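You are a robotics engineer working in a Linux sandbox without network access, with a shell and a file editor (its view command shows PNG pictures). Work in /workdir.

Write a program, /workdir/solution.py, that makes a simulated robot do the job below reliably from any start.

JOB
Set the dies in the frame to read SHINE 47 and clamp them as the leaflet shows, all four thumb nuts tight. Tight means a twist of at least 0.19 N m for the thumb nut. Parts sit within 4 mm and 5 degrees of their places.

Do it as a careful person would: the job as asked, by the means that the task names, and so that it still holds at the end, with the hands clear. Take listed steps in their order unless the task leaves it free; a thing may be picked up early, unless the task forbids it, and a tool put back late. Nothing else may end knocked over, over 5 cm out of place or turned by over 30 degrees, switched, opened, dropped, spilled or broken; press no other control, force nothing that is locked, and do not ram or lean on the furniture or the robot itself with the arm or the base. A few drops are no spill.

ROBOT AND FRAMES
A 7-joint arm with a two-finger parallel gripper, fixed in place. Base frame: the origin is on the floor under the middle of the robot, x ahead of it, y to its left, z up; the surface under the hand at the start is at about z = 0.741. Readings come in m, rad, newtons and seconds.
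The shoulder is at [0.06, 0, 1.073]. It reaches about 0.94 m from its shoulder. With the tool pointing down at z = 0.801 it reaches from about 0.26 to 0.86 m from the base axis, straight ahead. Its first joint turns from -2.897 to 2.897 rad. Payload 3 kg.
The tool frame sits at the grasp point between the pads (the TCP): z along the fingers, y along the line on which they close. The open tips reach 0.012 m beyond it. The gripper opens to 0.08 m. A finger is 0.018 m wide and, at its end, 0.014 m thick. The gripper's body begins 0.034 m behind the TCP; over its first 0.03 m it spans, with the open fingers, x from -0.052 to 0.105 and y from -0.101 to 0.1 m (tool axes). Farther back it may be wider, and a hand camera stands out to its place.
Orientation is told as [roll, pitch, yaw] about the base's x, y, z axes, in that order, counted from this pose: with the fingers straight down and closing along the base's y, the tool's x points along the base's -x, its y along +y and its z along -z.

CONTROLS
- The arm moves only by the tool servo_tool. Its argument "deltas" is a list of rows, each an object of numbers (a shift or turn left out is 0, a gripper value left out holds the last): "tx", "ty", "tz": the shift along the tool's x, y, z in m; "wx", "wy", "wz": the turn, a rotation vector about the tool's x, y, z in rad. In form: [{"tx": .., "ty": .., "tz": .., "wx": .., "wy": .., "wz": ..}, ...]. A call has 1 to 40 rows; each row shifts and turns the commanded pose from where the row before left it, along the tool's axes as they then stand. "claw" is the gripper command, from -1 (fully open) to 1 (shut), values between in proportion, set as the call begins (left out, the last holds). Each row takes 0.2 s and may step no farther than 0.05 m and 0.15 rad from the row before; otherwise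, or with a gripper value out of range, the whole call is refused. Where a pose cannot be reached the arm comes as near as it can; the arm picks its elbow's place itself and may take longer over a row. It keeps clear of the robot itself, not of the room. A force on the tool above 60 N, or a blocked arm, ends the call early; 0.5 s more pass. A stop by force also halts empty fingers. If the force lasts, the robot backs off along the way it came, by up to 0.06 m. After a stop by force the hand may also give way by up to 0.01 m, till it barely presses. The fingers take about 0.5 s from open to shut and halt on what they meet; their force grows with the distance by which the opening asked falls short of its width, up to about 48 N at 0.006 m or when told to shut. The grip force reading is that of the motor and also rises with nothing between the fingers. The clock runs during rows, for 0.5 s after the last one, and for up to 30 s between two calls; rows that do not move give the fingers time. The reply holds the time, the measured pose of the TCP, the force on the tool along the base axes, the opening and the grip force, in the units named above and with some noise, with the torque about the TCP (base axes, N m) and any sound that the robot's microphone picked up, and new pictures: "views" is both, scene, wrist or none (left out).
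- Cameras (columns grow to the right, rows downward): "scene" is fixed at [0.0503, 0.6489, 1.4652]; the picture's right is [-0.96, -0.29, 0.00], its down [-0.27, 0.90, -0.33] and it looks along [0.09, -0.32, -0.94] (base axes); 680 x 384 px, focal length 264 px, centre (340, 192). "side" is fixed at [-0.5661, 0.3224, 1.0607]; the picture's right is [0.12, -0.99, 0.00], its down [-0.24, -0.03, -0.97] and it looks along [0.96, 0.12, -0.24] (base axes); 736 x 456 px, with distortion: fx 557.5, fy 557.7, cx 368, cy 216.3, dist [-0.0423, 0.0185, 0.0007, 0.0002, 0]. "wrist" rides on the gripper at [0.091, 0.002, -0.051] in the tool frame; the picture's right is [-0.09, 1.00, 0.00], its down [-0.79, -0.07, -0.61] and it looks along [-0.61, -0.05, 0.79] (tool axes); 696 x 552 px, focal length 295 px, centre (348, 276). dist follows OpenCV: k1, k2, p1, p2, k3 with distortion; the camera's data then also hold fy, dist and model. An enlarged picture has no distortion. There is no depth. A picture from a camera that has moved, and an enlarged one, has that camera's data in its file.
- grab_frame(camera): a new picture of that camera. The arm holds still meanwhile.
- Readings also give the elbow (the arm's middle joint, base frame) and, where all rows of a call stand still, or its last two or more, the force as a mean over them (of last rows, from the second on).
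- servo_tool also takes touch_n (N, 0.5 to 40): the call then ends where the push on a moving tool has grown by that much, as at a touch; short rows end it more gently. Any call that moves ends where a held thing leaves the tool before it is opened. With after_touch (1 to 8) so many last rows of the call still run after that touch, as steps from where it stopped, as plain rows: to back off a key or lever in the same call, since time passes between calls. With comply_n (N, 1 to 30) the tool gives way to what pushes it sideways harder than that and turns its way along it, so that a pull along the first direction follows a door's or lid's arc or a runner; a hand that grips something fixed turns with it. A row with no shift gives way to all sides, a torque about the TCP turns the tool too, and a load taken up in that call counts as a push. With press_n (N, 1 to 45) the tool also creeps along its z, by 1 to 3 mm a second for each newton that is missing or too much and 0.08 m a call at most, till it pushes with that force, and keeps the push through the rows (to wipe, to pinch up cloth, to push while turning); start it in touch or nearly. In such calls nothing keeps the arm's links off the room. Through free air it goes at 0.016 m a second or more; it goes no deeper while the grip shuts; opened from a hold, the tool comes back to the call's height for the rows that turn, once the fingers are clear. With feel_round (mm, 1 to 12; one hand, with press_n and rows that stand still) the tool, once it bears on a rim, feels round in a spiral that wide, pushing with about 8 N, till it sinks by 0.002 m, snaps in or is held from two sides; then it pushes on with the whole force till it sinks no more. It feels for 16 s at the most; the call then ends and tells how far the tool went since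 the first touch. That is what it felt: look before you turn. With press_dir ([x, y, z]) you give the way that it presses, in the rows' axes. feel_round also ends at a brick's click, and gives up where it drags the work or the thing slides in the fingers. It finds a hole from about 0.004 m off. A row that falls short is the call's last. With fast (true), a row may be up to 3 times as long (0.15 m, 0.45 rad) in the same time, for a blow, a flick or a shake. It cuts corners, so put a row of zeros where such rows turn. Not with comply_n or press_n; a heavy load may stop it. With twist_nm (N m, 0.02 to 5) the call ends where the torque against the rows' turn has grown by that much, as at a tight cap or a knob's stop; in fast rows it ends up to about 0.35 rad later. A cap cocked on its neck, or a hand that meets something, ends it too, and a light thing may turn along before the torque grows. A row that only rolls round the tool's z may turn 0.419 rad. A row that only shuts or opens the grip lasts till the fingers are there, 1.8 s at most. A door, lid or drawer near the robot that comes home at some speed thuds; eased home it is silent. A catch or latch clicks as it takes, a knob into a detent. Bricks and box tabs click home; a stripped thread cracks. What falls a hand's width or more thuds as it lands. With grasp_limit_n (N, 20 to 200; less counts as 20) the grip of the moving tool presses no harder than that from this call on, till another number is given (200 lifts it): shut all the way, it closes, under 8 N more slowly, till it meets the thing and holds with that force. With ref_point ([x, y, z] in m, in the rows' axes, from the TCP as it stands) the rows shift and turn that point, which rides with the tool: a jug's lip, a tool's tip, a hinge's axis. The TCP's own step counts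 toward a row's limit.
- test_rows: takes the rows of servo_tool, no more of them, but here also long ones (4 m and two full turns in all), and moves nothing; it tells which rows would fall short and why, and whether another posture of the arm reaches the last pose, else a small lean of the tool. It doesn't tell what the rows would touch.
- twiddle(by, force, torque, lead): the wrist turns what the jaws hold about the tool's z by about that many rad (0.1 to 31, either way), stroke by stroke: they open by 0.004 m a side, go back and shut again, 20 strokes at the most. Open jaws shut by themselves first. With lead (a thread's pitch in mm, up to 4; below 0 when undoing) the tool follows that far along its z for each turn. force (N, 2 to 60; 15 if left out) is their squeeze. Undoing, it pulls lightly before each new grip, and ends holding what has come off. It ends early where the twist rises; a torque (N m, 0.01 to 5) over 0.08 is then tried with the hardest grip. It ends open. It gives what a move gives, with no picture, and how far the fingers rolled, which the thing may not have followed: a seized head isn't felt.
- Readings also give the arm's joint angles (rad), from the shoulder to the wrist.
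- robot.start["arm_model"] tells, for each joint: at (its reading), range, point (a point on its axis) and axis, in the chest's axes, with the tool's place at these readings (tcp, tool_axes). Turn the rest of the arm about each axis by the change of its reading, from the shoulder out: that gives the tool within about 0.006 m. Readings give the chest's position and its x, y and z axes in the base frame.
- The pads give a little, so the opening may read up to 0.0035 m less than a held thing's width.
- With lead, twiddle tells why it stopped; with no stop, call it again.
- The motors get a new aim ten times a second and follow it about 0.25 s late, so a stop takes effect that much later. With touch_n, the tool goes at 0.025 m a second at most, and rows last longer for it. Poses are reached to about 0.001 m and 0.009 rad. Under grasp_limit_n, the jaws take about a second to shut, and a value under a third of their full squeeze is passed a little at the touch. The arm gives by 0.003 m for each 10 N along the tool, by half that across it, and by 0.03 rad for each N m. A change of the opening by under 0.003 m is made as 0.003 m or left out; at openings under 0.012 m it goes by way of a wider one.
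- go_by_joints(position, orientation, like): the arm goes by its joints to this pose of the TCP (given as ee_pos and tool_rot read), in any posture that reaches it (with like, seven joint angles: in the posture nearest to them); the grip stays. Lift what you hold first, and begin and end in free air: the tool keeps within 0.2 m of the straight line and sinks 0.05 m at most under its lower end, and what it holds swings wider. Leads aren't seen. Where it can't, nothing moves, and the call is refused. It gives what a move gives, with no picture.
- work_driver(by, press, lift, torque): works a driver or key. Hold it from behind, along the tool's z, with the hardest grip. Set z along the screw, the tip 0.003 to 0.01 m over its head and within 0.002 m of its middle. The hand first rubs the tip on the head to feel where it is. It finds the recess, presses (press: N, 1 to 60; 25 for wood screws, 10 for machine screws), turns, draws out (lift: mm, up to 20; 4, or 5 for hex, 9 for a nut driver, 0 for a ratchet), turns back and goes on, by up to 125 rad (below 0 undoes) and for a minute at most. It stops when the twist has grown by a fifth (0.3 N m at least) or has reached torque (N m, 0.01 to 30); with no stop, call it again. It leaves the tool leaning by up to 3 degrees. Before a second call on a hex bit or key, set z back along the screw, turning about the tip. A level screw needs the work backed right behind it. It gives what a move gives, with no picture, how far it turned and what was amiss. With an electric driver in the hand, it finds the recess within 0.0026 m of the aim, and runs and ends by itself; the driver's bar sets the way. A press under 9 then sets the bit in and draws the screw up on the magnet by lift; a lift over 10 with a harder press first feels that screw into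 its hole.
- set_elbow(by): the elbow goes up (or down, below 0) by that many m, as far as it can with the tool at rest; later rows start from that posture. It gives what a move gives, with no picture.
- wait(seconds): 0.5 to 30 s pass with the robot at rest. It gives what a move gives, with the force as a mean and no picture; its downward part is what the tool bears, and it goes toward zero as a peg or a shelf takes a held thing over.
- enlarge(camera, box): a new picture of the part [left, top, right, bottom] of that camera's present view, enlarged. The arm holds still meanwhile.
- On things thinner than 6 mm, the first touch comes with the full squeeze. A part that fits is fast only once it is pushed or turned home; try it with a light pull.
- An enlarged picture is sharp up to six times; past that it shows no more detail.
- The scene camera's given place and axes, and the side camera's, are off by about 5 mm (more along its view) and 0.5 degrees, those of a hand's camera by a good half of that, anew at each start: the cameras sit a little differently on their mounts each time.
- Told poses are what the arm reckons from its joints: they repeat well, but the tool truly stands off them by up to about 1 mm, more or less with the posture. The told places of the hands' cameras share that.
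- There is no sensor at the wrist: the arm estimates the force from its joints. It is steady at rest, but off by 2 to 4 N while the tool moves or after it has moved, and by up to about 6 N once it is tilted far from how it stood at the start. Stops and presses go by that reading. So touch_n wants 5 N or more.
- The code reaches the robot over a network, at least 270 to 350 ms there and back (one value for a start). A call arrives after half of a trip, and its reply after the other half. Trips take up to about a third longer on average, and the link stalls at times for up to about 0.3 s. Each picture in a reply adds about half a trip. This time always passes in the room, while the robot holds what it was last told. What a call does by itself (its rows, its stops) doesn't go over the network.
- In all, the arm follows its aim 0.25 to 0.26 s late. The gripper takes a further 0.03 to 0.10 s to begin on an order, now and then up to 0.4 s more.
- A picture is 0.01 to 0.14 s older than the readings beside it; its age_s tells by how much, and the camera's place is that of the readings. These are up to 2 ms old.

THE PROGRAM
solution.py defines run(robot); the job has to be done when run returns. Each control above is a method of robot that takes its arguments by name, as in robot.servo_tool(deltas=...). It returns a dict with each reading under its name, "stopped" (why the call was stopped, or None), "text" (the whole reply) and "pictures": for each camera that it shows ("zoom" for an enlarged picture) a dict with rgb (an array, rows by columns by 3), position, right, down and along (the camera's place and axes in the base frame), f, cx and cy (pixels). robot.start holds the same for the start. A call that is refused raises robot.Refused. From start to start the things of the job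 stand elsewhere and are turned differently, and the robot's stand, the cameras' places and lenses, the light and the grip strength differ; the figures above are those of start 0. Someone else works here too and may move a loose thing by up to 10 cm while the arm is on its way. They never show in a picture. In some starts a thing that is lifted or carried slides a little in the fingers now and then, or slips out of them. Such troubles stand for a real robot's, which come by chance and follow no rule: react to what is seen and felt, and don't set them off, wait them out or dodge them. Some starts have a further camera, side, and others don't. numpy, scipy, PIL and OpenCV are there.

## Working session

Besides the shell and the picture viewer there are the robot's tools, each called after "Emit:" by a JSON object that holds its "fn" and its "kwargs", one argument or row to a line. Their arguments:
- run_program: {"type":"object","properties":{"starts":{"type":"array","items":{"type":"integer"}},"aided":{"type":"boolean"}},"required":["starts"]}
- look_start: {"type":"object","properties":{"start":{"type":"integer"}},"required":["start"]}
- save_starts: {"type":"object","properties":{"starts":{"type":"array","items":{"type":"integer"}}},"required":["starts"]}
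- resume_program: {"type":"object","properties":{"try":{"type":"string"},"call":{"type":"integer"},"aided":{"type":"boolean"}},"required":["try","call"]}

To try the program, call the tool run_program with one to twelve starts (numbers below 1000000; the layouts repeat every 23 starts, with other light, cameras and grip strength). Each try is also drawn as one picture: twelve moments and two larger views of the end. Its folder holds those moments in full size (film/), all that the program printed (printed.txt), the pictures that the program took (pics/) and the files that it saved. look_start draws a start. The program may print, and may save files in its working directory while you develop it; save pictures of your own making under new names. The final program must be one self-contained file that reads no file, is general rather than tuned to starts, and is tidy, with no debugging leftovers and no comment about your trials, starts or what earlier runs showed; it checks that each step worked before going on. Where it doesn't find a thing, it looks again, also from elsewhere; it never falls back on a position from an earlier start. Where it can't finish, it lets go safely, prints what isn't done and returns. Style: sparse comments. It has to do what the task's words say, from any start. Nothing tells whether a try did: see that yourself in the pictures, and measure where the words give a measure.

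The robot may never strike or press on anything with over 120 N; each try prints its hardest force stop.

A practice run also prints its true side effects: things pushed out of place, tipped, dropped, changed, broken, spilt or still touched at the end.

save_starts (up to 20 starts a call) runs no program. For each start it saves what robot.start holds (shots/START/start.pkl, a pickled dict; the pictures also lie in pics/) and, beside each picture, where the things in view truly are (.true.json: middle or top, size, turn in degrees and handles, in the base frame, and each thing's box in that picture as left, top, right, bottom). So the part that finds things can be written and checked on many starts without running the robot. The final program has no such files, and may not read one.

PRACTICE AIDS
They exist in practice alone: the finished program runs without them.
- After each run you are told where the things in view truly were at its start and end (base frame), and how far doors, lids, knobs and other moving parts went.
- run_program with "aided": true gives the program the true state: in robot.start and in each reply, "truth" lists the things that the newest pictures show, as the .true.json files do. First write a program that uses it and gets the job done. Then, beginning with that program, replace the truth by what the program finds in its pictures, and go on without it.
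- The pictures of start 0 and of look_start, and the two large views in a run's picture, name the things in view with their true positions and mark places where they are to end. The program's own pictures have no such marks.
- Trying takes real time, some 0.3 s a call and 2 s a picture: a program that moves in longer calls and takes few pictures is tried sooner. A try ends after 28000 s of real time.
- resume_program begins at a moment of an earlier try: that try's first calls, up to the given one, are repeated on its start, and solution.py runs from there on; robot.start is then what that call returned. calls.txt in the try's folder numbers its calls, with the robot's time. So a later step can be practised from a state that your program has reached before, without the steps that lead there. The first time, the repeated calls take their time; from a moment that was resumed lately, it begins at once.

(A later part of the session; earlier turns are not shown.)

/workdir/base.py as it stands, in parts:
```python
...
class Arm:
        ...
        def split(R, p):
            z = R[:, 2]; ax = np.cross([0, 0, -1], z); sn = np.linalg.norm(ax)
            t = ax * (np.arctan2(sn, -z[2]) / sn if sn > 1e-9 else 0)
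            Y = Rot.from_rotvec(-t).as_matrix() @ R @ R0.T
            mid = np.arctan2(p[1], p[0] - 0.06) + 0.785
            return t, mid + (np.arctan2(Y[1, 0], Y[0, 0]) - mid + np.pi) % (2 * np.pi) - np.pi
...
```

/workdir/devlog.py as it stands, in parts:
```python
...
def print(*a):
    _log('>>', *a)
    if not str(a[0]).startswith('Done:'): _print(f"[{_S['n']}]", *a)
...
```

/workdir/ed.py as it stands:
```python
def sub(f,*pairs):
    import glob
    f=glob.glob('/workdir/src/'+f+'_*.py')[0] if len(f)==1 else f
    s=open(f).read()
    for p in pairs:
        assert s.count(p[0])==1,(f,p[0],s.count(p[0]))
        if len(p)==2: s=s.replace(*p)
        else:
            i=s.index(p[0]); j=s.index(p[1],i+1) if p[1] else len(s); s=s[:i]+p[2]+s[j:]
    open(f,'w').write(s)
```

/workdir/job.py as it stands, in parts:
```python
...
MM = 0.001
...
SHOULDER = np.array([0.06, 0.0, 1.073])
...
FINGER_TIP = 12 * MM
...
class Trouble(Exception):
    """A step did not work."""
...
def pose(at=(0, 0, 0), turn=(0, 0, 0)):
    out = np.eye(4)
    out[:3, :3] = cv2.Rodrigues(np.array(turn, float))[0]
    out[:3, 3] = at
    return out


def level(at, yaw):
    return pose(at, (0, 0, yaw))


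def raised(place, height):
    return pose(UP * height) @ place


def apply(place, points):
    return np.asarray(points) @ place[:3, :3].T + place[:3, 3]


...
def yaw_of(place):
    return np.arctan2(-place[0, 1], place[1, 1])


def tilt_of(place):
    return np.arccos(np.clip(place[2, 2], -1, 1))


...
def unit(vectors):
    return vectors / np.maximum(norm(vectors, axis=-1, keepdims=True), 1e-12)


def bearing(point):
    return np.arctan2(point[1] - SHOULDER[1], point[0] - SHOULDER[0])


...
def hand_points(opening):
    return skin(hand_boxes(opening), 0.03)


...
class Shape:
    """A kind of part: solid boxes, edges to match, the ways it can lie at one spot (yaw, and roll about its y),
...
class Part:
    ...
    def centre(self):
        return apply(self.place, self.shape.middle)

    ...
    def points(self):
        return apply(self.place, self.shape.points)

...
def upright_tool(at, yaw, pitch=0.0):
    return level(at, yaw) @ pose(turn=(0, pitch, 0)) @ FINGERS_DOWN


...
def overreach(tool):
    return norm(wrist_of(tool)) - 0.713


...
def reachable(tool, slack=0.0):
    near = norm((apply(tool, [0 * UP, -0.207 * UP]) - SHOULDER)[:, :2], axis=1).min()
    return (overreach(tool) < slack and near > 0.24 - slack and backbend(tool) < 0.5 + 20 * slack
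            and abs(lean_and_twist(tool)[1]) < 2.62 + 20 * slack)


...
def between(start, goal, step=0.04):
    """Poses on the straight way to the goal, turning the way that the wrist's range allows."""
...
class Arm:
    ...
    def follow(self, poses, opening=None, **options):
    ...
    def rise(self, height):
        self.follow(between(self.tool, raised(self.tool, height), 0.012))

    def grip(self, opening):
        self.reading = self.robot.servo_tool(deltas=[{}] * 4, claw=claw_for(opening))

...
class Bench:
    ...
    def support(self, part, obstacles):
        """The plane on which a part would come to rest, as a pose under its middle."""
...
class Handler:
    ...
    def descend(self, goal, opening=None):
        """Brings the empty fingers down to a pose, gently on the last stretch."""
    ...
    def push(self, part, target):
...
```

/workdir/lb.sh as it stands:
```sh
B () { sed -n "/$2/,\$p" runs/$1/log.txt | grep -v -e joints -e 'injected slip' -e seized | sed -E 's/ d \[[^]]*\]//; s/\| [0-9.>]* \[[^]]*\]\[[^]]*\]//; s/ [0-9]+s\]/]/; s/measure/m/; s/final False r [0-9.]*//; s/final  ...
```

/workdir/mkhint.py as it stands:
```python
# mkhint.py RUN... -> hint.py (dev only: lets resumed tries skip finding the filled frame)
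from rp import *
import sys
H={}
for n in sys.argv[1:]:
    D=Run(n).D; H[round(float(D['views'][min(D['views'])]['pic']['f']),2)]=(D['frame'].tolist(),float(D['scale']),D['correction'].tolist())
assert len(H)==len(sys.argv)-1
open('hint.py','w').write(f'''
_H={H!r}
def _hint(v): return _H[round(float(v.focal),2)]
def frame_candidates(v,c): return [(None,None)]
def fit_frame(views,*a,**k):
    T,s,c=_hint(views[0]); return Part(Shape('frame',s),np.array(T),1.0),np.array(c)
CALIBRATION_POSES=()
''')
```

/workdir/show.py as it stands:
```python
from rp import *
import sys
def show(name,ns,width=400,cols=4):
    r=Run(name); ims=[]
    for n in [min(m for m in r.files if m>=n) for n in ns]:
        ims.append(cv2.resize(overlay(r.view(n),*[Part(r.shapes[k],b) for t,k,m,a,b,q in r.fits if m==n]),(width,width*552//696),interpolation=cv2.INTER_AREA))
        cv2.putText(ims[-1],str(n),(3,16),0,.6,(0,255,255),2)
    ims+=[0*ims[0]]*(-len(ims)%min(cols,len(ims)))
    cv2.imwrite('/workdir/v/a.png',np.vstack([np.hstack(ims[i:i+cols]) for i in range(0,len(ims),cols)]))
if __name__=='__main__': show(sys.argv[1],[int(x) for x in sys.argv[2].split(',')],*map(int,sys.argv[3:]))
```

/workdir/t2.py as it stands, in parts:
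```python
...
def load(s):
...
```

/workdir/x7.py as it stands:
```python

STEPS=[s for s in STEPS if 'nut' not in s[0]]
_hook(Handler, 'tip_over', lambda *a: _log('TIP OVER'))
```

Emit:
{"fn": "run_program", "kwargs": {
  "starts": [49,55,56,57,59,62,63,65,66,67,68,70]
}}

```text
start 49: the program ran to its end; ended at 1371 s after 355 calls; force stops 0; side effects: none; picture: runs/045_start49/film.png
truly, at the start (base frame, m): letter s die middle [0.126, 0.528, 0.753], turned 160.0 degrees; letter h die middle [0.402, 0.611, 0.753], turned -39.0 degrees; letter i die middle [0.236, 0.586, 0.753], turned 134.0 degrees; letter n die middle [0.336, 0.749, 0.753], turned 97.0 degrees; letter e die middle [0.537, 0.182, 0.753], turned 130.0 degrees; die spacer middle [0.516, 0.039, 0.753], turned 122.0 degrees; figure four die middle [0.755, 0.183, 0.753], turned -73.0 degrees; figure seven die middle [0.642, 0.173, 0.753], turned -34.0 degrees; clamp bar middle [0.392, 0.179, 0.747], turned 117.0 degrees; clamp bar middle [0.319, 0.398, 0.747], turned -61.0 degrees; thumb nut middle [0.426, 0.523, 0.751], turned -34.0 degrees; thumb nut middle [0.632, 0.356, 0.751], turned -77.0 degrees; thumb nut middle [0.498, 0.519, 0.751], turned 15.0 degrees; thumb nut middle [0.469, 0.481, 0.751], turned -35.0 degrees; letter f die middle [0.124, 0.683, 0.753], turned -49.0 degrees
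truly, at the end (base frame, m): letter s die middle [0.375, 0.477, 0.761], turned 128.0 degrees; letter h die middle [0.396, 0.451, 0.761], turned -52.0 degrees; letter i die middle [0.417, 0.425, 0.761], turned 128.0 degrees; letter n die middle [0.437, 0.399, 0.761], turned 128.0 degrees; letter e die middle [0.458, 0.373, 0.761], turned -52.0 degrees; die spacer middle [0.475, 0.351, 0.761], turned 128.0 degrees; figure four die middle [0.492, 0.328, 0.761], turned -52.0 degrees; figure seven die middle [0.513, 0.302, 0.761], turned -52.0 degrees; clamp bar middle [0.412, 0.364, 0.763], turned 128.0 degrees; clamp bar middle [0.478, 0.416, 0.763], turned -52.0 degrees; thumb nut middle [0.323, 0.476, 0.776], turned 27.0 degrees; thumb nut middle [0.39, 0.528, 0.776], turned -47.0 degrees; thumb nut middle [0.565, 0.304, 0.776], turned 4.0 degrees; thumb nut middle [0.499, 0.252, 0.776], turned -2.0 degrees; leaflet middle [0.697, 0.614, 0.883], turned -51.0 degrees

start 55: the program ran to its end; ended at 1661 s after 437 calls; force stops 0; side effects: none; picture: runs/045_start55/film.png
truly, at the start (base frame, m): letter s die middle [0.456, 0.766, 0.745], turned -62.0 degrees; letter h die middle [0.573, 0.098, 0.745], turned 53.0 degrees; letter i die middle [0.635, 0.205, 0.745], turned -50.0 degrees; letter n die middle [0.793, 0.296, 0.745], turned 48.0 degrees; letter e die middle [0.492, 0.568, 0.745], turned 30.0 degrees; die spacer middle [0.513, 0.204, 0.745], turned -138.0 degrees; figure four die middle [0.627, 0.497, 0.745], turned -24.0 degrees; figure seven die middle [0.315, 0.577, 0.745], turned 147.0 degrees; clamp bar middle [0.353, 0.372, 0.739], turned -41.0 degrees; clamp bar middle [0.458, 0.359, 0.739], turned -44.0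 degrees; thumb nut middle [0.662, 0.459, 0.743], turned 175.0 degrees; thumb nut middle [0.507, 0.64, 0.743], turned 146.0 degrees; thumb nut middle [0.694, 0.373, 0.743], turned 130.0 degrees; thumb nut middle [0.657, 0.309, 0.743], turned -48.0 degrees; letter f die middle [0.212, 0.596, 0.745], turned -43.0 degrees
truly, at the end (base frame, m): letter s die middle [0.43, 0.502, 0.753], turned -47.0 degrees; letter h die middle [0.452, 0.478, 0.753], turned 133.0 degrees; letter i die middle [0.476, 0.453, 0.753], turned -47.0 degrees; letter n die middle [0.499, 0.429, 0.753], turned 133.0 degrees; letter e die middle [0.521, 0.404, 0.753], turned -47.0 degrees; die spacer middle [0.54, 0.383, 0.753], turned -47.0 degrees; figure four die middle [0.559, 0.362, 0.753], turned -47.0 degrees; figure seven die middle [0.582, 0.338, 0.753], turned -47.0 degrees; clamp bar middle [0.537, 0.449, 0.755], turned -47.0 degrees; clamp bar middle [0.475, 0.391, 0.755], turned -47.0 degrees; thumb nut middle [0.634, 0.344, 0.769], turned -137.0 degrees; thumb nut middle [0.572, 0.286, 0.769], turned -155.0 degrees; thumb nut middle [0.44, 0.554, 0.769], turned 179.0 degrees; thumb nut middle [0.378, 0.497, 0.769], turned -38.0 degrees; leaflet middle [0.735, 0.641, 0.859], turned -41.0 degrees; letter f die middle [0.212, 0.596, 0.745], turned -43.0 degrees
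[62] S: the S is not where it was expected; trying again
[325] nut: the nut slipped out; trying again

start 56: the program ran to its end; ended at 1438 s after 413 calls; force stops 0; side effects: none; picture: runs/045_start56/film.png
truly, at the start (base frame, m): letter s die middle [0.57, 0.344, 0.747], turned -81.0 degrees; letter h die middle [-0.036, 0.553, 0.747], turned 5.0 degrees; letter i die middle [0.658, 0.63, 0.747], turned -17.0 degrees; letter n die middle [0.55, 0.668, 0.747], turned -40.0 degrees; letter e die middle [0.145, 0.578, 0.747], turned 108.0 degrees; die spacer middle [0.087, 0.381, 0.747], turned 16.0 degrees; figure four die middle [0.595, 0.429, 0.747], turned -14.0 degrees; figure seven die middle [0.014, 0.337, 0.747], turned -37.0 degrees; clamp bar middle [0.312, 0.326, 0.741], turned 8.0 degrees; clamp bar middle [0.315, 0.384, 0.741], turned 11.0 degrees; thumb nut middle [0.307, 0.651, 0.745], turned -71.0 degrees; thumb nut middle [0.056, 0.463, 0.745], turned 54.0 degrees; thumb nut middle [0.502, 0.517, 0.745], turned 111.0 degrees; thumb nut middle [0.517, 0.416, 0.745], turned 146.0 degrees; letter f die middle [-0.047, 0.405, 0.747], turned -12.0 degrees
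truly, at the end (base frame, m): letter s die middle [0.177, 0.488, 0.756], turned 3.0 degrees; letter h die middle [0.213, 0.49, 0.756], turned 3.0 degrees; letter i die middle [0.249, 0.491, 0.756], turned 3.0 degrees; letter n die middle [0.286, 0.493, 0.756], turned 3.0 degrees; letter e die middle [0.322, 0.495, 0.756], turned 3.0 degrees; die spacer middle [0.353, 0.497, 0.756], turned 3.0 degrees; figure four die middle [0.383, 0.499, 0.756], turned 3.0 degrees; figure seven die middle [0.419, 0.502, 0.756], turned 3.0 degrees; clamp bar middle [0.301, 0.449, 0.759], turned 3.0 degrees; clamp bar middle [0.295, 0.541, 0.759], turned 3.0 degrees; thumb nut middle [0.145, 0.44, 0.773], turned -179.0 degrees; thumb nut middle [0.451, 0.549, 0.773], turned -138.0 degrees; thumb nut middle [0.456, 0.457, 0.773], turned -147.0 degrees; thumb nut middle [0.14, 0.532, 0.773], turned 13.0 degrees; leaflet middle [0.269, 0.804, 0.862], turned -1.0 degrees; letter f die middle [-0.047, 0.405, 0.747], turned -12.0 degrees
[238] bar: no way to grip or free the bar; trying again
[242] bar: no way to grip or free the bar; trying again
[246] bar: no way to grip or free the bar; trying again
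[250] bar: no way to grip or free the bar; trying again

start 57: the program ran to its end; ended at 1353 s after 367 calls; force stops 0; side effects: none; picture: runs/045_start57/film.png
truly, at the start (base frame, m): letter s die middle [0.543, 0.357, 0.758], turned 109.0 degrees; letter h die middle [0.112, 0.659, 0.758], turned -44.0 degrees; letter i die middle [0.022, 0.602, 0.758], turned -3.0 degrees; letter n die middle [0.159, 0.736, 0.758], turned 37.0 degrees; letter e die middle [0.344, 0.219, 0.758], turned -57.0 degrees; die spacer middle [0.391, 0.151, 0.758], turned -42.0 degrees; figure four die middle [0.607, 0.137, 0.758], turned 94.0 degrees; figure seven die middle [0.245, 0.741, 0.758], turned 69.0 degrees; clamp bar middle [0.196, 0.357, 0.752], turned -49.0 degrees; clamp bar middle [0.214, 0.411, 0.752], turned -48.0 degrees; thumb nut middle [0.448, 0.602, 0.756], turned 60.0 degrees; thumb nut middle [0.501, 0.511, 0.756], turned 92.0 degrees; thumb nut middle [0.282, 0.625, 0.756], turned 117.0 degrees; thumb nut middle [0.427, 0.494, 0.756], turned 67.0 degrees; letter f die middle [0.062, 0.707, 0.758], turned -41.0 degrees
truly, at the end (base frame, m): letter s die middle [0.231, 0.546, 0.766], turned 130.0 degrees; letter h die middle [0.253, 0.52, 0.766], turned -50.0 degrees; letter i die middle [0.276, 0.493, 0.766], turned -50.0 degrees; letter n die middle [0.298, 0.466, 0.766], turned -50.0 degrees; letter e die middle [0.32, 0.44, 0.766], turned -50.0 degrees; die spacer middle [0.338, 0.417, 0.766], turned -50.0 degrees; figure four die middle [0.357, 0.395, 0.766], turned -50.0 degrees; figure seven die middle [0.38, 0.368, 0.766], turned -50.0 degrees; clamp bar middle [0.271, 0.428, 0.769], turned -50.0 degrees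; clamp bar middle [0.339, 0.486, 0.769], turned -50.0 degrees; thumb nut middle [0.177, 0.543, 0.783], turned 170.0 degrees; thumb nut middle [0.367, 0.315, 0.783], turned 138.0 degrees; thumb nut middle [0.244, 0.599, 0.783], turned -164.0 degrees; thumb nut middle [0.434, 0.371, 0.783], turned 144.0 degrees; leaflet middle [0.517, 0.719, 0.873], turned -47.0 degrees; letter f die middle [0.062, 0.707, 0.758], turned -41.0 degrees
[116] E: the E is not where it was expected; trying again

start 59: the program ran to its end; ended at 1399 s after 385 calls; force stops 0; side effects: none; picture: runs/045_start59/film.png
truly, at the start (base frame, m): letter s die middle [0.583, 0.489, 0.75], turned 98.0 degrees; letter h die middle [0.153, 0.648, 0.75], turned 54.0 degrees; letter i die middle [0.693, 0.477, 0.75], turned 82.0 degrees; letter n die middle [0.564, 0.323, 0.75], turned -132.0 degrees; letter e die middle [0.445, 0.627, 0.75], turned -57.0 degrees; die spacer middle [0.049, 0.354, 0.75], turned -26.0 degrees; figure four die middle [0.091, 0.556, 0.75], turned -128.0 degrees; figure seven die middle [0.001, 0.615, 0.75], turned 169.0 degrees; clamp bar middle [0.259, 0.327, 0.744], turned 177.0 degrees; clamp bar middle [0.336, 0.397, 0.744], turned -2.0 degrees; thumb nut middle [0.376, 0.58, 0.748], turned 159.0 degrees; thumb nut middle [0.549, 0.599, 0.748], turned 178.0 degrees; thumb nut middle [0.558, 0.536, 0.748], turned 159.0 degrees; thumb nut middle [0.581, 0.395, 0.748], turned 30.0 degrees; figure one die middle [0.728, 0.34, 0.75], turned 35.0 degrees
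truly, at the end (base frame, m): letter s die middle [0.224, 0.493, 0.758], turned 177.0 degrees; letter h die middle [0.26, 0.49, 0.758], turned 177.0 degrees; letter i die middle [0.297, 0.488, 0.758], turned 177.0 degrees; letter n die middle [0.333, 0.487, 0.758], turned -3.0 degrees; letter e die middle [0.369, 0.484, 0.758], turned -3.0 degrees; die spacer middle [0.4, 0.482, 0.758], turned -4.0 degrees; figure four die middle [0.43, 0.481, 0.758], turned -3.0 degrees; figure seven die middle [0.467, 0.478, 0.758], turned -3.0 degrees; clamp bar middle [0.348, 0.531, 0.761], turned 177.0 degrees; clamp bar middle [0.342, 0.439, 0.761], turned -3.0 degrees; thumb nut middle [0.193, 0.541, 0.776], turned -153.0 degrees; thumb nut middle [0.503, 0.522, 0.776], turned -161.0 degrees; thumb nut middle [0.498, 0.43, 0.776], turned -151.0 degrees; thumb nut middle [0.187, 0.449, 0.776], turned 84.0 degrees; leaflet middle [0.396, 0.815, 0.861], turned -5.0 degrees
[70] H: the H is not where it was expected; trying again

start 62: the program ran to its end; ended at 1657 s after 416 calls; force stops 0; side effects: none; picture: runs/045_start62/film.png
truly, at the start (base frame, m): letter s die middle [0.689, 0.273, 0.757], turned -89.0 degrees; letter h die middle [0.794, 0.4, 0.757], turned -169.0 degrees; letter i die middle [0.519, 0.259, 0.757], turned -143.0 degrees; letter n die middle [0.364, 0.698, 0.757], turned -74.0 degrees; letter e die middle [0.683, 0.407, 0.757], turned -52.0 degrees; die spacer middle [0.099, 0.585, 0.757], turned 41.0 degrees; figure four die middle [0.249, 0.666, 0.757], turned -126.0 degrees; figure seven die middle [0.152, 0.703, 0.757], turned 138.0 degrees; clamp bar middle [0.353, 0.319, 0.752], turned -32.0 degrees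; clamp bar middle [0.344, 0.454, 0.752], turned -37.0 degrees; thumb nut middle [0.543, 0.623, 0.755], turned -54.0 degrees; thumb nut middle [0.415, 0.651, 0.755], turned -134.0 degrees; thumb nut middle [0.209, 0.426, 0.755], turned -111.0 degrees; thumb nut middle [0.663, 0.471, 0.755], turned 1.0 degrees; letter f die middle [0.086, 0.755, 0.757], turned -35.0 degrees
truly, at the end (base frame, m): letter s die middle [0.322, 0.589, 0.765], turned -44.0 degrees; letter h die middle [0.345, 0.566, 0.765], turned -44.0 degrees; letter i die middle [0.369, 0.544, 0.765], turned -44.0 degrees; letter n die middle [0.392, 0.521, 0.765], turned -44.0 degrees; letter e die middle [0.415, 0.499, 0.765], turned -44.0 degrees; die spacer middle [0.434, 0.48, 0.765], turned 136.0 degrees; figure four die middle [0.454, 0.461, 0.765], turned -44.0 degrees; figure seven die middle [0.477, 0.439, 0.765], turned -44.0 degrees; clamp bar middle [0.428, 0.544, 0.767], turned -44.0 degrees; clamp bar middle [0.372, 0.485, 0.767], turned -44.0 degrees; thumb nut middle [0.272, 0.581, 0.78], turned -170.0 degrees; thumb nut middle [0.47, 0.388, 0.78], turned 136.0 degrees; thumb nut middle [0.527, 0.447, 0.78], turned 40.0 degrees; thumb nut middle [0.329, 0.64, 0.78], turned -112.0 degrees; leaflet middle [0.674, 0.681, 0.877], turned -40.0 degrees

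start 63: the program ran to its end; ended at 1453 s after 378 calls; force stops 0; side effects: none; picture: runs/045_start63/film.png
truly, at the start (base frame, m): letter s die middle [0.679, 0.408, 0.747], turned 144.0 degrees; letter h die middle [0.056, 0.609, 0.747], turned -31.0 degrees; letter i die middle [0.252, 0.671, 0.747], turned 42.0 degrees; letter n die middle [0.137, 0.804, 0.747], turned -117.0 degrees; letter e die middle [0.001, 0.5, 0.747], turned -10.0 degrees; die spacer middle [0.49, 0.372, 0.747], turned 36.0 degrees; figure four die middle [0.468, 0.264, 0.747], turned 123.0 degrees; figure seven die middle [0.38, 0.187, 0.747], turned 54.0 degrees; clamp bar middle [0.197, 0.356, 0.741], turned -45.0 degrees; clamp bar middle [0.262, 0.39, 0.741], turned -39.0 degrees; thumb nut middle [0.111, 0.751, 0.745], turned -101.0 degrees; thumb nut middle [0.084, 0.71, 0.745], turned -137.0 degrees; thumb nut middle [0.32, 0.549, 0.745], turned 117.0 degrees; thumb nut middle [0.392, 0.552, 0.745], turned -84.0 degrees; leaflet middle [0.537, 0.655, 0.87], turned -38.0 degrees
truly, at the end (base frame, m): letter s die middle [0.172, 0.559, 0.756], turned 141.0 degrees; letter h die middle [0.2, 0.536, 0.756], turned -39.0 degrees; letter i die middle [0.229, 0.513, 0.756], turned 141.0 degrees; letter n die middle [0.258, 0.49, 0.756], turned -39.0 degrees; letter e die middle [0.287, 0.467, 0.756], turned -39.0 degrees; die spacer middle [0.311, 0.447, 0.756], turned 142.0 degrees; figure four die middle [0.335, 0.429, 0.756], turned -39.0 degrees; figure seven die middle [0.363, 0.405, 0.756], turned -39.0 degrees; clamp bar middle [0.296, 0.518, 0.759], turned -39.0 degrees; clamp bar middle [0.239, 0.445, 0.759], turned -39.0 degrees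; thumb nut middle [0.174, 0.616, 0.773], turned -95.0 degrees; thumb nut middle [0.419, 0.42, 0.773], turned 167.0 degrees; thumb nut middle [0.361, 0.348, 0.773], turned 121.0 degrees; thumb nut middle [0.116, 0.544, 0.773], turned -21.0 degrees; leaflet middle [0.537, 0.655, 0.87], turned -38.0 degrees

start 65: the program ran to its end; ended at 196 s after 111 calls; force stops 0; side effects: none; picture: runs/045_start65/film.png
truly, at the start (base frame, m): letter s die middle [0.618, 0.456, 0.76], turned -34.0 degrees; letter h die middle [0.301, 0.788, 0.76], turned -96.0 degrees; letter i die middle [0.599, 0.558, 0.76], turned -31.0 degrees; letter n die middle [0.201, 0.64, 0.76], turned 124.0 degrees; letter e die middle [0.712, 0.526, 0.76], turned 139.0 degrees; die spacer middle [0.135, 0.605, 0.76], turned -174.0 degrees; figure four die middle [0.203, 0.721, 0.76], turned -41.0 degrees; figure seven die middle [0.582, 0.267, 0.76], turned 152.0 degrees; clamp bar middle [0.373, 0.377, 0.755], turned 132.0 degrees; clamp bar middle [0.384, 0.453, 0.755], turned -40.0 degrees; thumb nut middle [0.448, 0.657, 0.758], turned -143.0 degrees; thumb nut middle [0.409, 0.764, 0.758], turned 174.0 degrees; thumb nut middle [0.698, 0.33, 0.758], turned -11.0 degrees; thumb nut middle [0.567, 0.654, 0.758], turned 96.0 degrees
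truly, at the end (base frame, m): letter s die middle [0.345, 0.621, 0.769], turned -40.0 degrees; letter h die middle [0.302, 0.879, 0.76], turned -93.0 degrees; letter i die middle [0.599, 0.558, 0.76], turned -31.0 degrees; letter n die middle [0.201, 0.64, 0.76], turned 124.0 degrees; letter e die middle [0.712, 0.526, 0.76], turned 139.0 degrees; die spacer middle [0.135, 0.605, 0.76], turned -174.0 degrees; figure four die middle [0.203, 0.721, 0.76], turned -41.0 degrees; figure seven die middle [0.582, 0.267, 0.76], turned 152.0 degrees; clamp bar middle [0.373, 0.377, 0.755], turned 132.0 degrees; clamp bar middle [0.384, 0.453, 0.755], turned -40.0 degrees; thumb nut middle [0.448, 0.657, 0.758], turned -143.0 degrees; thumb nut middle [0.409, 0.764, 0.758], turned 174.0 degrees; thumb nut middle [0.698, 0.33, 0.758], turned -11.0 degrees; thumb nut middle [0.567, 0.654, 0.758], turned 96.0 degrees; leaflet middle [0.58, 0.833, 0.883], turned -44.0 degrees
[63] H: the H is not where it was expected; trying again
[69] H: no way to grip or free the H; trying again
[73] H: no way to grip or free the H; trying again
[77] H: no way to grip or free the H; trying again
[81] H: no way to grip or free the H; trying again
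[85] H: no way to grip or free the H; trying again
[89] H: no way to grip or free the H; trying again
[93] H: no way to grip or free the H; trying again
[97] H: no way to grip or free the H; trying again
[101] H: no way to grip or free the H; trying again
[105] H: no way to grip or free the H; trying again
[109] H: no way to grip or free the H; trying again
[109] Stopped: no success with the H. Not done: setting H, setting I, setting N, setting E, setting 4, setting 7, closing up 47, setting the spacer, checking the row, laying the back bar, laying the front bar, fitting the back left nut, fitting the back right nut, fitting the front right nut, fitting the front left nut, tightening the nuts

start 66: the program ran to its end; ended at 1813 s after 484 calls; force stops 0; side effects: none; picture: runs/045_start66/film.png
truly, at the start (base frame, m): letter s die middle [0.642, 0.006, 0.743], turned 126.0 degrees; letter h die middle [0.635, 0.279, 0.743], turned 19.0 degrees; letter i die middle [0.237, 0.399, 0.743], turned -49.0 degrees; letter n die middle [0.416, 0.594, 0.743], turned -66.0 degrees; letter e die middle [0.855, 0.15, 0.743], turned 111.0 degrees; die spacer middle [0.742, 0.126, 0.743], turned 127.0 degrees; figure four die middle [0.331, 0.26, 0.743], turned -41.0 degrees; figure seven die middle [0.357, 0.65, 0.743], turned 110.0 degrees; clamp bar middle [0.48, 0.048, 0.738], turned 122.0 degrees; clamp bar middle [0.434, 0.256, 0.738], turned -45.0 degrees; thumb nut middle [0.461, 0.534, 0.741], turned 28.0 degrees; thumb nut middle [0.355, 0.464, 0.741], turned -76.0 degrees; thumb nut middle [0.653, 0.391, 0.741], turned -22.0 degrees; thumb nut middle [0.537, 0.369, 0.741], turned 162.0 degrees
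truly, at the end (base frame, m): letter s die middle [0.439, 0.377, 0.752], turned 130.0 degrees; letter h die middle [0.462, 0.351, 0.752], turned 130.0 degrees; letter i die middle [0.484, 0.324, 0.752], turned -50.0 degrees; letter n die middle [0.506, 0.297, 0.752], turned -50.0 degrees; letter e die middle [0.528, 0.27, 0.752], turned -50.0 degrees; die spacer middle [0.546, 0.248, 0.752], turned 129.0 degrees; figure four die middle [0.565, 0.225, 0.752], turned -50.0 degrees; figure seven die middle [0.588, 0.199, 0.752], turned -50.0 degrees; clamp bar middle [0.547, 0.316, 0.754], turned 129.0 degrees; clamp bar middle [0.479, 0.259, 0.754], turned -50.0 degrees; thumb nut middle [0.453, 0.43, 0.768], turned 32.0 degrees; thumb nut middle [0.642, 0.202, 0.768], turned -110.0 degrees; thumb nut middle [0.385, 0.374, 0.768], turned 70.0 degrees; thumb nut middle [0.574, 0.146, 0.768], turned 175.0 degrees; leaflet middle [0.803, 0.463, 0.872], turned -47.0 degrees; figure one die middle [0.739, -0.019, 0.743], turned -17.0 degrees
[91] I: the I slipped out; trying again
[329] nut: the nut lies otherwise than it seemed; trying again
[367] nut: the nut slipped out; trying again
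[377] nut: the nut lies otherwise than it seemed; trying again

start 67: the program ran to its end; ended at 1265 s after 377 calls; force stops 0; side effects: none; picture: runs/045_start67/film.png
truly, at the start (base frame, m): letter s die middle [0.223, 0.782, 0.741], turned 105.0 degrees; letter h die middle [0.139, 0.67, 0.741], turned 106.0 degrees; letter i die middle [0.103, 0.539, 0.741], turned 63.0 degrees; letter n die middle [0.562, 0.243, 0.741], turned -136.0 degrees; letter e die middle [0.464, 0.205, 0.741], turned -22.0 degrees; die spacer middle [0.718, 0.442, 0.741], turned 141.0 degrees; figure four die middle [-0.013, 0.536, 0.741], turned 44.0 degrees; figure seven die middle [0.725, 0.27, 0.741], turned -67.0 degrees; clamp bar middle [0.227, 0.322, 0.735], turned 139.0 degrees; clamp bar middle [0.327, 0.361, 0.735], turned -48.0 degrees; thumb nut middle [0.495, 0.458, 0.739], turned -132.0 degrees; thumb nut middle [0.461, 0.53, 0.739], turned -41.0 degrees; thumb nut middle [0.307, 0.608, 0.739], turned 1.0 degrees; thumb nut middle [0.491, 0.138, 0.739], turned -130.0 degrees; letter f die middle [-0.001, 0.642, 0.741], turned 15.0 degrees
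truly, at the end (base frame, m): letter s die middle [0.274, 0.521, 0.749], turned 141.0 degrees; letter h die middle [0.301, 0.501, 0.749], turned 141.0 degrees; letter i die middle [0.327, 0.48, 0.749], turned 141.0 degrees; letter n die middle [0.353, 0.458, 0.749], turned -39.0 degrees; letter e die middle [0.38, 0.438, 0.749], turned -39.0 degrees; die spacer middle [0.403, 0.42, 0.749], turned 142.0 degrees; figure four die middle [0.424, 0.403, 0.749], turned -38.0 degrees; figure seven die middle [0.45, 0.382, 0.749], turned -38.0 degrees; clamp bar middle [0.336, 0.418, 0.751], turned 142.0 degrees; clamp bar middle [0.389, 0.484, 0.751], turned -39.0 degrees; thumb nut middle [0.501, 0.395, 0.765], turned 75.0 degrees; thumb nut middle [0.276, 0.574, 0.765], turned 169.0 degrees; thumb nut middle [0.224, 0.507, 0.765], turned -120.0 degrees; thumb nut middle [0.448, 0.329, 0.765], turned 79.0 degrees; leaflet middle [0.533, 0.7, 0.86], turned -34.0 degrees

start 68: the program ran to its end; ended at 1601 s after 415 calls; force stops 0; side effects: none; picture: runs/045_start68/film.png
truly, at the start (base frame, m): letter s die middle [0.5, 0.228, 0.76], turned -11.0 degrees; letter h die middle [0.576, 0.228, 0.76], turned -26.0 degrees; letter i die middle [0.247, 0.608, 0.76], turned -44.0 degrees; letter n die middle [0.821, 0.277, 0.76], turned -166.0 degrees; letter e die middle [0.325, 0.841, 0.76], turned 167.0 degrees; die spacer middle [0.675, 0.365, 0.76], turned -5.0 degrees; figure four die middle [0.379, 0.737, 0.76], turned 147.0 degrees; figure seven die middle [0.212, 0.784, 0.76], turned 21.0 degrees; clamp bar middle [0.347, 0.403, 0.754], turned -57.0 degrees; clamp bar middle [0.206, 0.474, 0.754], turned 129.0 degrees; thumb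 nut middle [0.651, 0.507, 0.758], turned 3.0 degrees; thumb nut middle [0.578, 0.546, 0.758], turned 36.0 degrees; thumb nut middle [0.693, 0.442, 0.758], turned 154.0 degrees; thumb nut middle [0.373, 0.449, 0.758], turned 83.0 degrees; figure one die middle [0.635, 0.144, 0.76], turned -27.0 degrees
truly, at the end (base frame, m): letter s die middle [0.374, 0.601, 0.768], turned 132.0 degrees; letter h die middle [0.398, 0.575, 0.768], turned -48.0 degrees; letter i die middle [0.422, 0.549, 0.768], turned -48.0 degrees; letter n die middle [0.446, 0.524, 0.768], turned -48.0 degrees; letter e die middle [0.469, 0.498, 0.768], turned -47.0 degrees; die spacer middle [0.489, 0.476, 0.768], turned 133.0 degrees; figure four die middle [0.508, 0.454, 0.768], turned -48.0 degrees; figure seven die middle [0.532, 0.428, 0.768], turned -48.0 degrees; clamp bar middle [0.486, 0.545, 0.771], turned -48.0 degrees; clamp bar middle [0.42, 0.485, 0.771], turned 132.0 degrees; thumb nut middle [0.521, 0.374, 0.785], turned 46.0 degrees; thumb nut middle [0.32, 0.595, 0.785], turned 77.0 degrees; thumb nut middle [0.385, 0.655, 0.785], turned -155.0 degrees; thumb nut middle [0.587, 0.434, 0.785], turned 70.0 degrees; leaflet middle [0.705, 0.716, 0.883], turned -51.0 degrees; letter f die middle [0.14, 0.681, 0.76], turned -4.0 degrees
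[335] nut: the nut is not where it was expected; trying again

start 70: the program ran to its end; ended at 1549 s after 440 calls; force stops 0; side effects: none; picture: runs/045_start70/film.png
truly, at the start (base frame, m): letter s die middle [0.659, 0.596, 0.754], turned 62.0 degrees; letter h die middle [0.223, 0.516, 0.754], turned 162.0 degrees; letter i die middle [0.09, 0.706, 0.754], turned -79.0 degrees; letter n die middle [0.681, 0.488, 0.754], turned -8.0 degrees; letter e die middle [0.764, 0.53, 0.754], turned 98.0 degrees; die spacer middle [0.13, 0.451, 0.754], turned 36.0 degrees; figure four die middle [0.508, 0.347, 0.754], turned 98.0 degrees; figure seven die middle [0.107, 0.626, 0.754], turned -62.0 degrees; clamp bar middle [0.225, 0.338, 0.748], turned -170.0 degrees; clamp bar middle [0.454, 0.438, 0.748], turned -1.0 degrees; thumb nut middle [0.321, 0.613, 0.752], turned -67.0 degrees; thumb nut middle [0.183, 0.44, 0.752], turned 72.0 degrees; thumb nut middle [0.367, 0.589, 0.752], turned 164.0 degrees; thumb nut middle [0.515, 0.65, 0.752], turned -154.0 degrees
truly, at the end (base frame, m): letter s die middle [0.312, 0.516, 0.761], turned -179.0 degrees; letter h die middle [0.343, 0.517, 0.761], turned -179.0 degrees; letter i die middle [0.375, 0.516, 0.761], turned 1.0 degrees; letter n die middle [0.407, 0.517, 0.761], turned 1.0 degrees; letter e die middle [0.439, 0.517, 0.761], turned 0.0 degrees; die spacer middle [0.465, 0.517, 0.761], turned 0.0 degrees; figure four die middle [0.491, 0.518, 0.761], turned 2.0 degrees; figure seven die middle [0.524, 0.518, 0.761], turned 1.0 degrees; clamp bar middle [0.418, 0.557, 0.763], turned -180.0 degrees; clamp bar middle [0.418, 0.476, 0.763], turned 1.0 degrees; thumb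 nut middle [0.282, 0.556, 0.776], turned -18.0 degrees; thumb nut middle [0.283, 0.475, 0.776], turned 128.0 degrees; thumb nut middle [0.554, 0.478, 0.776], turned 180.0 degrees; thumb nut middle [0.553, 0.558, 0.776], turned -100.0 degrees; leaflet middle [0.419, 0.849, 0.881], turned -3.0 degrees; figure one die middle [0.755, 0.412, 0.754], turned 23.0 degrees
[102] I: the I slipped out; trying again
[112] I: the I is not where it was expected; trying again
```

```bash
cd /workdir; . ./lb.sh; B 045_start65 'Done: setting S' 14 130; python3 show.py 045_start65 62,68 560 2; B 045_start56 'checking the row' 50 130
```

```text
[58] >> Done: setting S
[61] m H [-256.9 98.1 -0.2] yaw 124.8 tilt 0.0 q 0.98
[61] grasp H cost 15.8 [-3.1 0. 25. ] yaw -0.0 tilt 14.9
[63] m H [-257.1 97.4 0.1] yaw 125.8 tilt 0.0 q 0.10
[63] m H [-257.6 97.2 -0.7] yaw 124.0 tilt 0.0 q 0.11
[63] >> H: the H is not where it was expected; trying again
[66] scan + H[-314.9 167.8 -0.3]t0q0.93 - H[-256.9 98.1 -0.2]t0q0.92
[69] m H [-314.5 167.5 0.3] yaw 127.1 tilt 0.0 q 0.93
[69] >> H: no way to grip or free the H; trying again
[73] m H [-314.5 167.4 0.3] yaw 127.2 tilt 0.0 q 0.94
[73] >> H: no way to grip or free the H; trying again
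[77] m H [-314.4 167.3 0.1] yaw 127.1 tilt 0.0 q 0.93
[77] >> H: no way to grip or free the H; trying again
[81] m H [-314.4 167.3 0.2] yaw 127.1 tilt 0.0 q 0.92

[217] >> Done: checking the row
[220] m bar [ 11. -110.6 0.4] yaw 97.7 tilt 0.0 q 1.00
[220] grasp bar cost 0.4 F [ 0. 0. 15.7] yaw 90.0 tilt 0.0
[222] m bar [ 11.4 -110.9 0.7] yaw 97.7 tilt 0.0 q 0.94
[228] hold bar moved 0.0 
[232] hold bar moved 0.0 
[235] m bar [-0.1 46.4 17.9] yaw 90.2 tilt 0.0 q 0.99 
[235] >> Done: laying the back bar
[237] scan + bar[ 3.1 -168.7 -1.4]t2q0.96 - bar[ 6.8 -168.5 0.8]t3q0.95
[238] m bar [ 2.8 -168.5 -4.7] yaw 95.2 tilt 0.0 q 0.73
[238] >> bar: no way to grip or free the bar; trying again
[242] m bar [ 3. -168.7 -4.5] yaw 95.2 tilt 0.0 q 0.73
[242] >> bar: no way to grip or free the bar; trying again
[246] m bar [ 3.1 -168.7 -4.2] yaw 95.2 tilt 0.0 q 0.72
[246] >> bar: no way to grip or free the bar; trying again
[250] m bar [ 3.1 -168.7 -3.8] yaw 95.2 tilt 0.0 q 0.73
[250] >> bar: no way to grip or free the bar; trying again
[254] m bar [ 3.2 -168.7 -3.3] yaw 95.2 tilt 0.0 q 0.73
[254] m bar [ 4.5 -168.7 -0.1] yaw 95.2 tilt 0.0 q 1.00
[254] grasp bar cost 0.4 F [ 0. 0. 15.7] yaw -90.0 tilt 0.0
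[256] m bar [ 4.3 -168.5 -0.2] yaw 95.2 tilt 0.0 q 0.98
[262] hold bar moved 0.0 
[265] hold bar moved 0.0 
[268] m bar [ -0.3 -45.7 17.5] yaw 90.1 tilt 0.0 q 0.94 
[268] >> Done: laying the front bar
[271] m nut [214.6 -90.3 -0. ] yaw -2.6 tilt 0.0 q 1.00
[271] grasp nut cost 0.0 F [ 0. 0. 19.5] yaw 90.0 tilt 0.0
[273] m nut [214.8 -89.6 -0. ] yaw -2.6 tilt 0.0 q 0.93
[278] hold nut moved 0.0 
[283] twiddle {'by': 14, 'force': 15, 'torque': 0.2, 'lead': 1.2} -> [0.1401, 0.5318, 0.7897] [0.4, 0.2, 0.6] w 0.0418 13.998 
[286] twiddle {'by': 14, 'force': 15, 'torque': 0.2, 'lead': 1.2} -> [0.1404, 0.532, 0.7868] [0.1, 0.2, 1.6] w 0.0422 13.998 
[289] twiddle {'by': 14, 'force': 15, 'torque': 0.2, 'lead': 1.2} -> the twist at the wrist rose to the torque asked for [0.1403, 
[292] m nut [-155.2 46.3 28.5] yaw 29.9 tilt 0.0 q 0.97 
[292] >> Done: fitting the back left nut
[295] m nut [-243.2 -18.1 -0. ] yaw -3.8 tilt 0.0 q 1.00
[295] grasp nut cost 0.0 F [ 0. 0. 19.5] yaw 135.0 tilt 0.0
[297] m nut [-243.4 -17.5 -0. ] yaw -3.9 tilt 0.0 q 0.89
[302] hold nut moved 0.0 
[308] twiddle {'by': 14, 'force': 15, 'torque': 0.2, 'lead': 1.2} -> [0.45, 0.5487, 0.7885] [1.0, 1.1, 0.8] w 0.0418 13.998 
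[311] twiddle {'by': 14, 'force': 15, 'torque': 0.2, 'lead': 1.2} -> [0.4508, 0.5484, 0.7868] [-0.5, 1.1, 1.5] w 0.0422 13.998 
[314] twiddle {'by': 14, 'force': 15, 'torque': 0.2, 'lead': 1.2} -> the twist at the wrist rose to the torque asked for [0.4505, 
[317] m nut [155.6 46.2 28.5] yaw -29.7 tilt 0.0 q 0.98 
[317] >> Done: fitting the back right nut
[320] m nut [204.8 12. -0. ] yaw -2.3 tilt 0.0 q 1.00 
[320] grasp nut cost 0.3 F [ 0. 0. 19.5] yaw 180.0 tilt 0.0
[322] m nut [204.6 11.8 -0. ] yaw -2.2 tilt 0.0 q 0.98 
[327] hold nut moved 0.0 
[332] twiddle {'by': 14, 'force': 15, 'torque': 0.2, 'lead': 1.2} -> [0.4558, 0.457, 0.789] [0.9, 2.1, 1.7] w 0.0415 13.998 
[335] twiddle {'by': 14, 'force': 15, 'torque': 0.2, 'lead': 1.2} -> [0.4557, 0.4571, 0.7868] [-0.9, 2.2, 0.8] w 0.0418 13.998 
[338] twiddle {'by': 14, 'force': 15, 'torque': 0.2, 'lead': 1.2} -> the twist at the wrist rose to the torque asked for [0.456, 0
```

View /workdir/v/a.png

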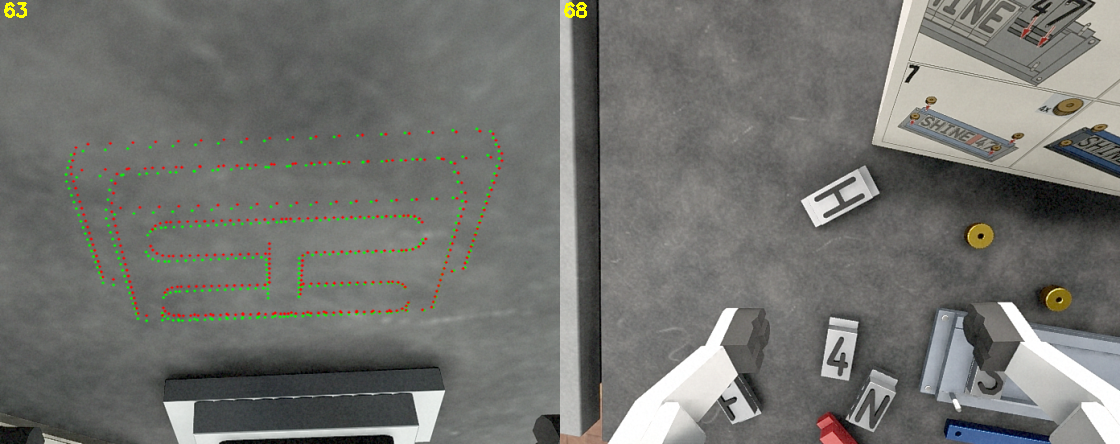

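```bash
cd /workdir && grep -n 'scan.*bar' runs/045_start*/log.txt | cut -c1-220 | tr -s ' '; python3 - <<'EOF'
import pickle, numpy as np, glob, json
from job import *
d=pickle.load(open('runs/045_start56/dev.pkl','rb'))
for k,p,s in d['parts0']:
    if k=='bar': print((inv(d['frame'])@p)[:3,3]*1e3, np.degrees(tilt_of(p)), s)
rs={}
for f in glob.glob('runs/0[2-4]*_start*/dev.pkl'):
    n=int(f.split('start')[1].split('/')[0]); run=int(f[5:8])
    if 33<=run<=44: continue
    d=pickle.load(open(f,'rb'))
    if 'parts0' in d and len(d['parts0'])>=16 and run>=rs.get(n%23,(0,))[0]:
        rs[n%23]=(run,[(k,norm((p[:3,3]-SHOULDER)[:2])) for k,p,s in d['parts0'] if k not in 'F1'])
print(len(rs))
r=np.array([x for v in rs.values() for k,x in v[1]]); print(np.sort(r)[-25:].round(3))
g=np.random.default_rng(0); dd=g.uniform(.03,.1,(len(r),4000)); a=g.uniform(0,6.283,dd.shape)
R=np.hypot(r[:,None]+dd*np.cos(a),dd*np.sin(a))
for t in (.86,.87,.88,.89,.9,.91,.92,.93): print(t,(R>t).mean().round(4),end='; ')
EOF
```

```text
runs/045_start56/log.txt:121:[237 452s] scan + bar[ 3.1 -168.7 -1.4]t2q0.96 - bar[ 6.8 -168.5 0.8]t3q0.95
runs/045_start66/log.txt:36:[98 202s] scan + bar[-22.4 -80.2 -2.5]t0q0.75 - bar[-25.9 -81.4 -0.3]t0q0.92
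runs/045_start66/log.txt:75:[164 329s] scan + bar[-25.3 -81.1 0.1]t0q0.91 - bar[-22.4 -80.2 -2.5]t0q0.75
[  12.19548489 -111.26314863   -1.08480481] 0.0 0.8592046285743145
[   4.95743712 -168.51736914   -1.45606533] 8.537736462515939e-07 0.874435071795629
22
[0.81  0.816 0.821 0.824 0.828 0.829 0.829 0.83  0.832 0.835 0.839 0.84
 0.844 0.846 0.846 0.852 0.855 0.858 0.861 0.862 0.862 0.869 0.881 0.882
 0.921]
0.86 0.0419; 0.87 0.0333; 0.88 0.026; 0.89 0.0197; 0.9 0.0146; 0.91 0.0105; 0.92 0.0073; 0.93 0.0048; 
```

```bash
cd /workdir && cp -r src src_bak_045 && cat > e.py <<'EOF'
from ed import sub
sub('d', ("""            if self.support(seen, np.vstack([other.points for other in others if other.fixed]))[2, 3] > seen.centre[2]:
                seen.score = 0.0
""", """            floor = self.support(seen, np.vstack([other.points for other in others if other.fixed]))[2, 3]
            if seen.centre[2] < floor or seen.points[:, 2].min() < self.height - 4 * MM:
                seen.score = 0.0
"""),
("axes = level((*part.centre[:2], part.points[:, 2].min()), yaw_of(part.place))\n        for ledge", "axes = level((*part.centre[:2], max(self.height, part.points[:, 2].min())), yaw_of(part.place))\n        for ledge"))
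sub('e', ("""        raise Trouble(f"no way to grip or free the {part.kind}")
    return best
""", """        raise Trouble(f"no way to grip or free the {part.kind}")
    return best


def plan_pull(part):
    \"\"\"Start and end for shut fingers that press on the top of a part at arm's length and draw it nearer.\"\"\"
    top = part.points[part.points[:, 2] > part.points[:, 2].max() - 4 * MM]
    outward = unit((part.centre - SHOULDER) * (1, 1, 0))
    for spot in np.linspace(top.mean(0), top[(top @ outward).argmin()], 11)[:-1]:
        start = upright_tool(spot, bearing(spot) + np.pi, 0.85) @ pose((9 * MM, 0, -FINGER_TIP))
        if reachable(start):
            return start, pose(-0.035 * outward) @ start
    raise Trouble(f"the {part.kind} is out of reach")
"""))
sub('g', ("""    def fetch(self, part, target):""", """    def pull(self, part):
        start, end = (raised(tool, 8 * MM) for tool in plan_pull(part))
        self.arm.grip(0)
        self.descend(start)
        self.arm.follow([start] * 8 + between(start, end, 3 * MM), press_n=12, press_dir=(-start[2, :3]).tolist())
        part.place = end @ inv(start) @ part.place
        self.arm.rise(0.04)

    def fetch(self, part, target):"""),
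("""            self.push(part, target)
            return False
""", """            if norm(part.centre - SHOULDER) > 0.92:
                self.pull(part)
            else:
                self.push(part, target)
            return False
"""))
EOF
python3 e.py; python3 mkhint.py 045_start65; ./build.sh devlog.py x7.py hint.py; python3 - <<'EOF'
import pickle
from job import *
np.set_printoptions(precision=4,suppress=True)
d=pickle.load(open('runs/045_start65/dev.pkl','rb'))
f=[f for f in d['fits'] if f[1]=='H'][-1]
p=Part(Shape('H',d['scale']),f[4]); print(p.centre, norm(p.centre-SHOULDER))
s,e=plan_pull(p); print(s, overreach(s)); pts=apply(s,hand_points(0)); lo=pts[pts[:,2].argmin()]; print(lo, apply(inv(p.place),apply(s,(-.009,0,.012))))
EOF
cat > x9.py <<'EOF'

STEPS = STEPS[:2]
EOF
./build.sh devlog.py x9.py hint.py
```

```text
[0.302  0.8786 0.7609] 0.9632532409410087
[[ 0.1618  0.9695  0.1842  0.2787]
 [ 0.6398 -0.2452  0.7283  0.8648]
 [ 0.7513  0.     -0.66    0.7833]
 [ 0.      0.      0.      1.    ]] -2.312280841842984e-05
[0.2658 0.8709 0.7682] [-0.0121  0.0219  0.0183]
```

Emit:
{"fn": "resume_program", "kwargs": {
  "try": "045_start65",
  "call": 69,
  "aided": true
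}}

```text
start 65: the program ran to its end; ended at 286 s after 66 calls; force stops 0; side effects: none; picture: runs/046_start65/film.png
truly, at the start (base frame, m): letter s die middle [0.618, 0.456, 0.76], turned -34.0 degrees; letter h die middle [0.301, 0.788, 0.76], turned -96.0 degrees; letter i die middle [0.599, 0.558, 0.76], turned -31.0 degrees; letter n die middle [0.201, 0.64, 0.76], turned 124.0 degrees; letter e die middle [0.712, 0.526, 0.76], turned 139.0 degrees; die spacer middle [0.135, 0.605, 0.76], turned -174.0 degrees; figure four die middle [0.203, 0.721, 0.76], turned -41.0 degrees; figure seven die middle [0.582, 0.267, 0.76], turned 152.0 degrees; clamp bar middle [0.373, 0.377, 0.755], turned 132.0 degrees; clamp bar middle [0.384, 0.453, 0.755], turned -40.0 degrees; thumb nut middle [0.448, 0.657, 0.758], turned -143.0 degrees; thumb nut middle [0.409, 0.764, 0.758], turned 174.0 degrees; thumb nut middle [0.698, 0.33, 0.758], turned -11.0 degrees; thumb nut middle [0.567, 0.654, 0.758], turned 96.0 degrees
truly, at the end (base frame, m): letter s die middle [0.345, 0.621, 0.769], turned -41.0 degrees; letter h die middle [0.371, 0.599, 0.769], turned -41.0 degrees; letter i die middle [0.599, 0.558, 0.76], turned -31.0 degrees; letter n die middle [0.233, 0.607, 0.76], turned 154.0 degrees; letter e die middle [0.712, 0.526, 0.76], turned 139.0 degrees; die spacer middle [0.135, 0.605, 0.76], turned -174.0 degrees; figure four die middle [0.203, 0.721, 0.76], turned -41.0 degrees; figure seven die middle [0.582, 0.267, 0.76], turned 152.0 degrees; clamp bar middle [0.373, 0.377, 0.755], turned 132.0 degrees; clamp bar middle [0.384, 0.453, 0.755], turned -40.0 degrees; thumb nut middle [0.448, 0.657, 0.758], turned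 -143.0 degrees; thumb nut middle [0.409, 0.764, 0.758], turned 174.0 degrees; thumb nut middle [0.698, 0.33, 0.758], turned -11.0 degrees; thumb nut middle [0.567, 0.654, 0.758], turned 96.0 degrees; leaflet middle [0.58, 0.833, 0.883], turned -44.0 degrees
[24] H: stopped in row 21: the arm was blocked (forearm on something outside); the commanded pose is now the measured one; trying again
```

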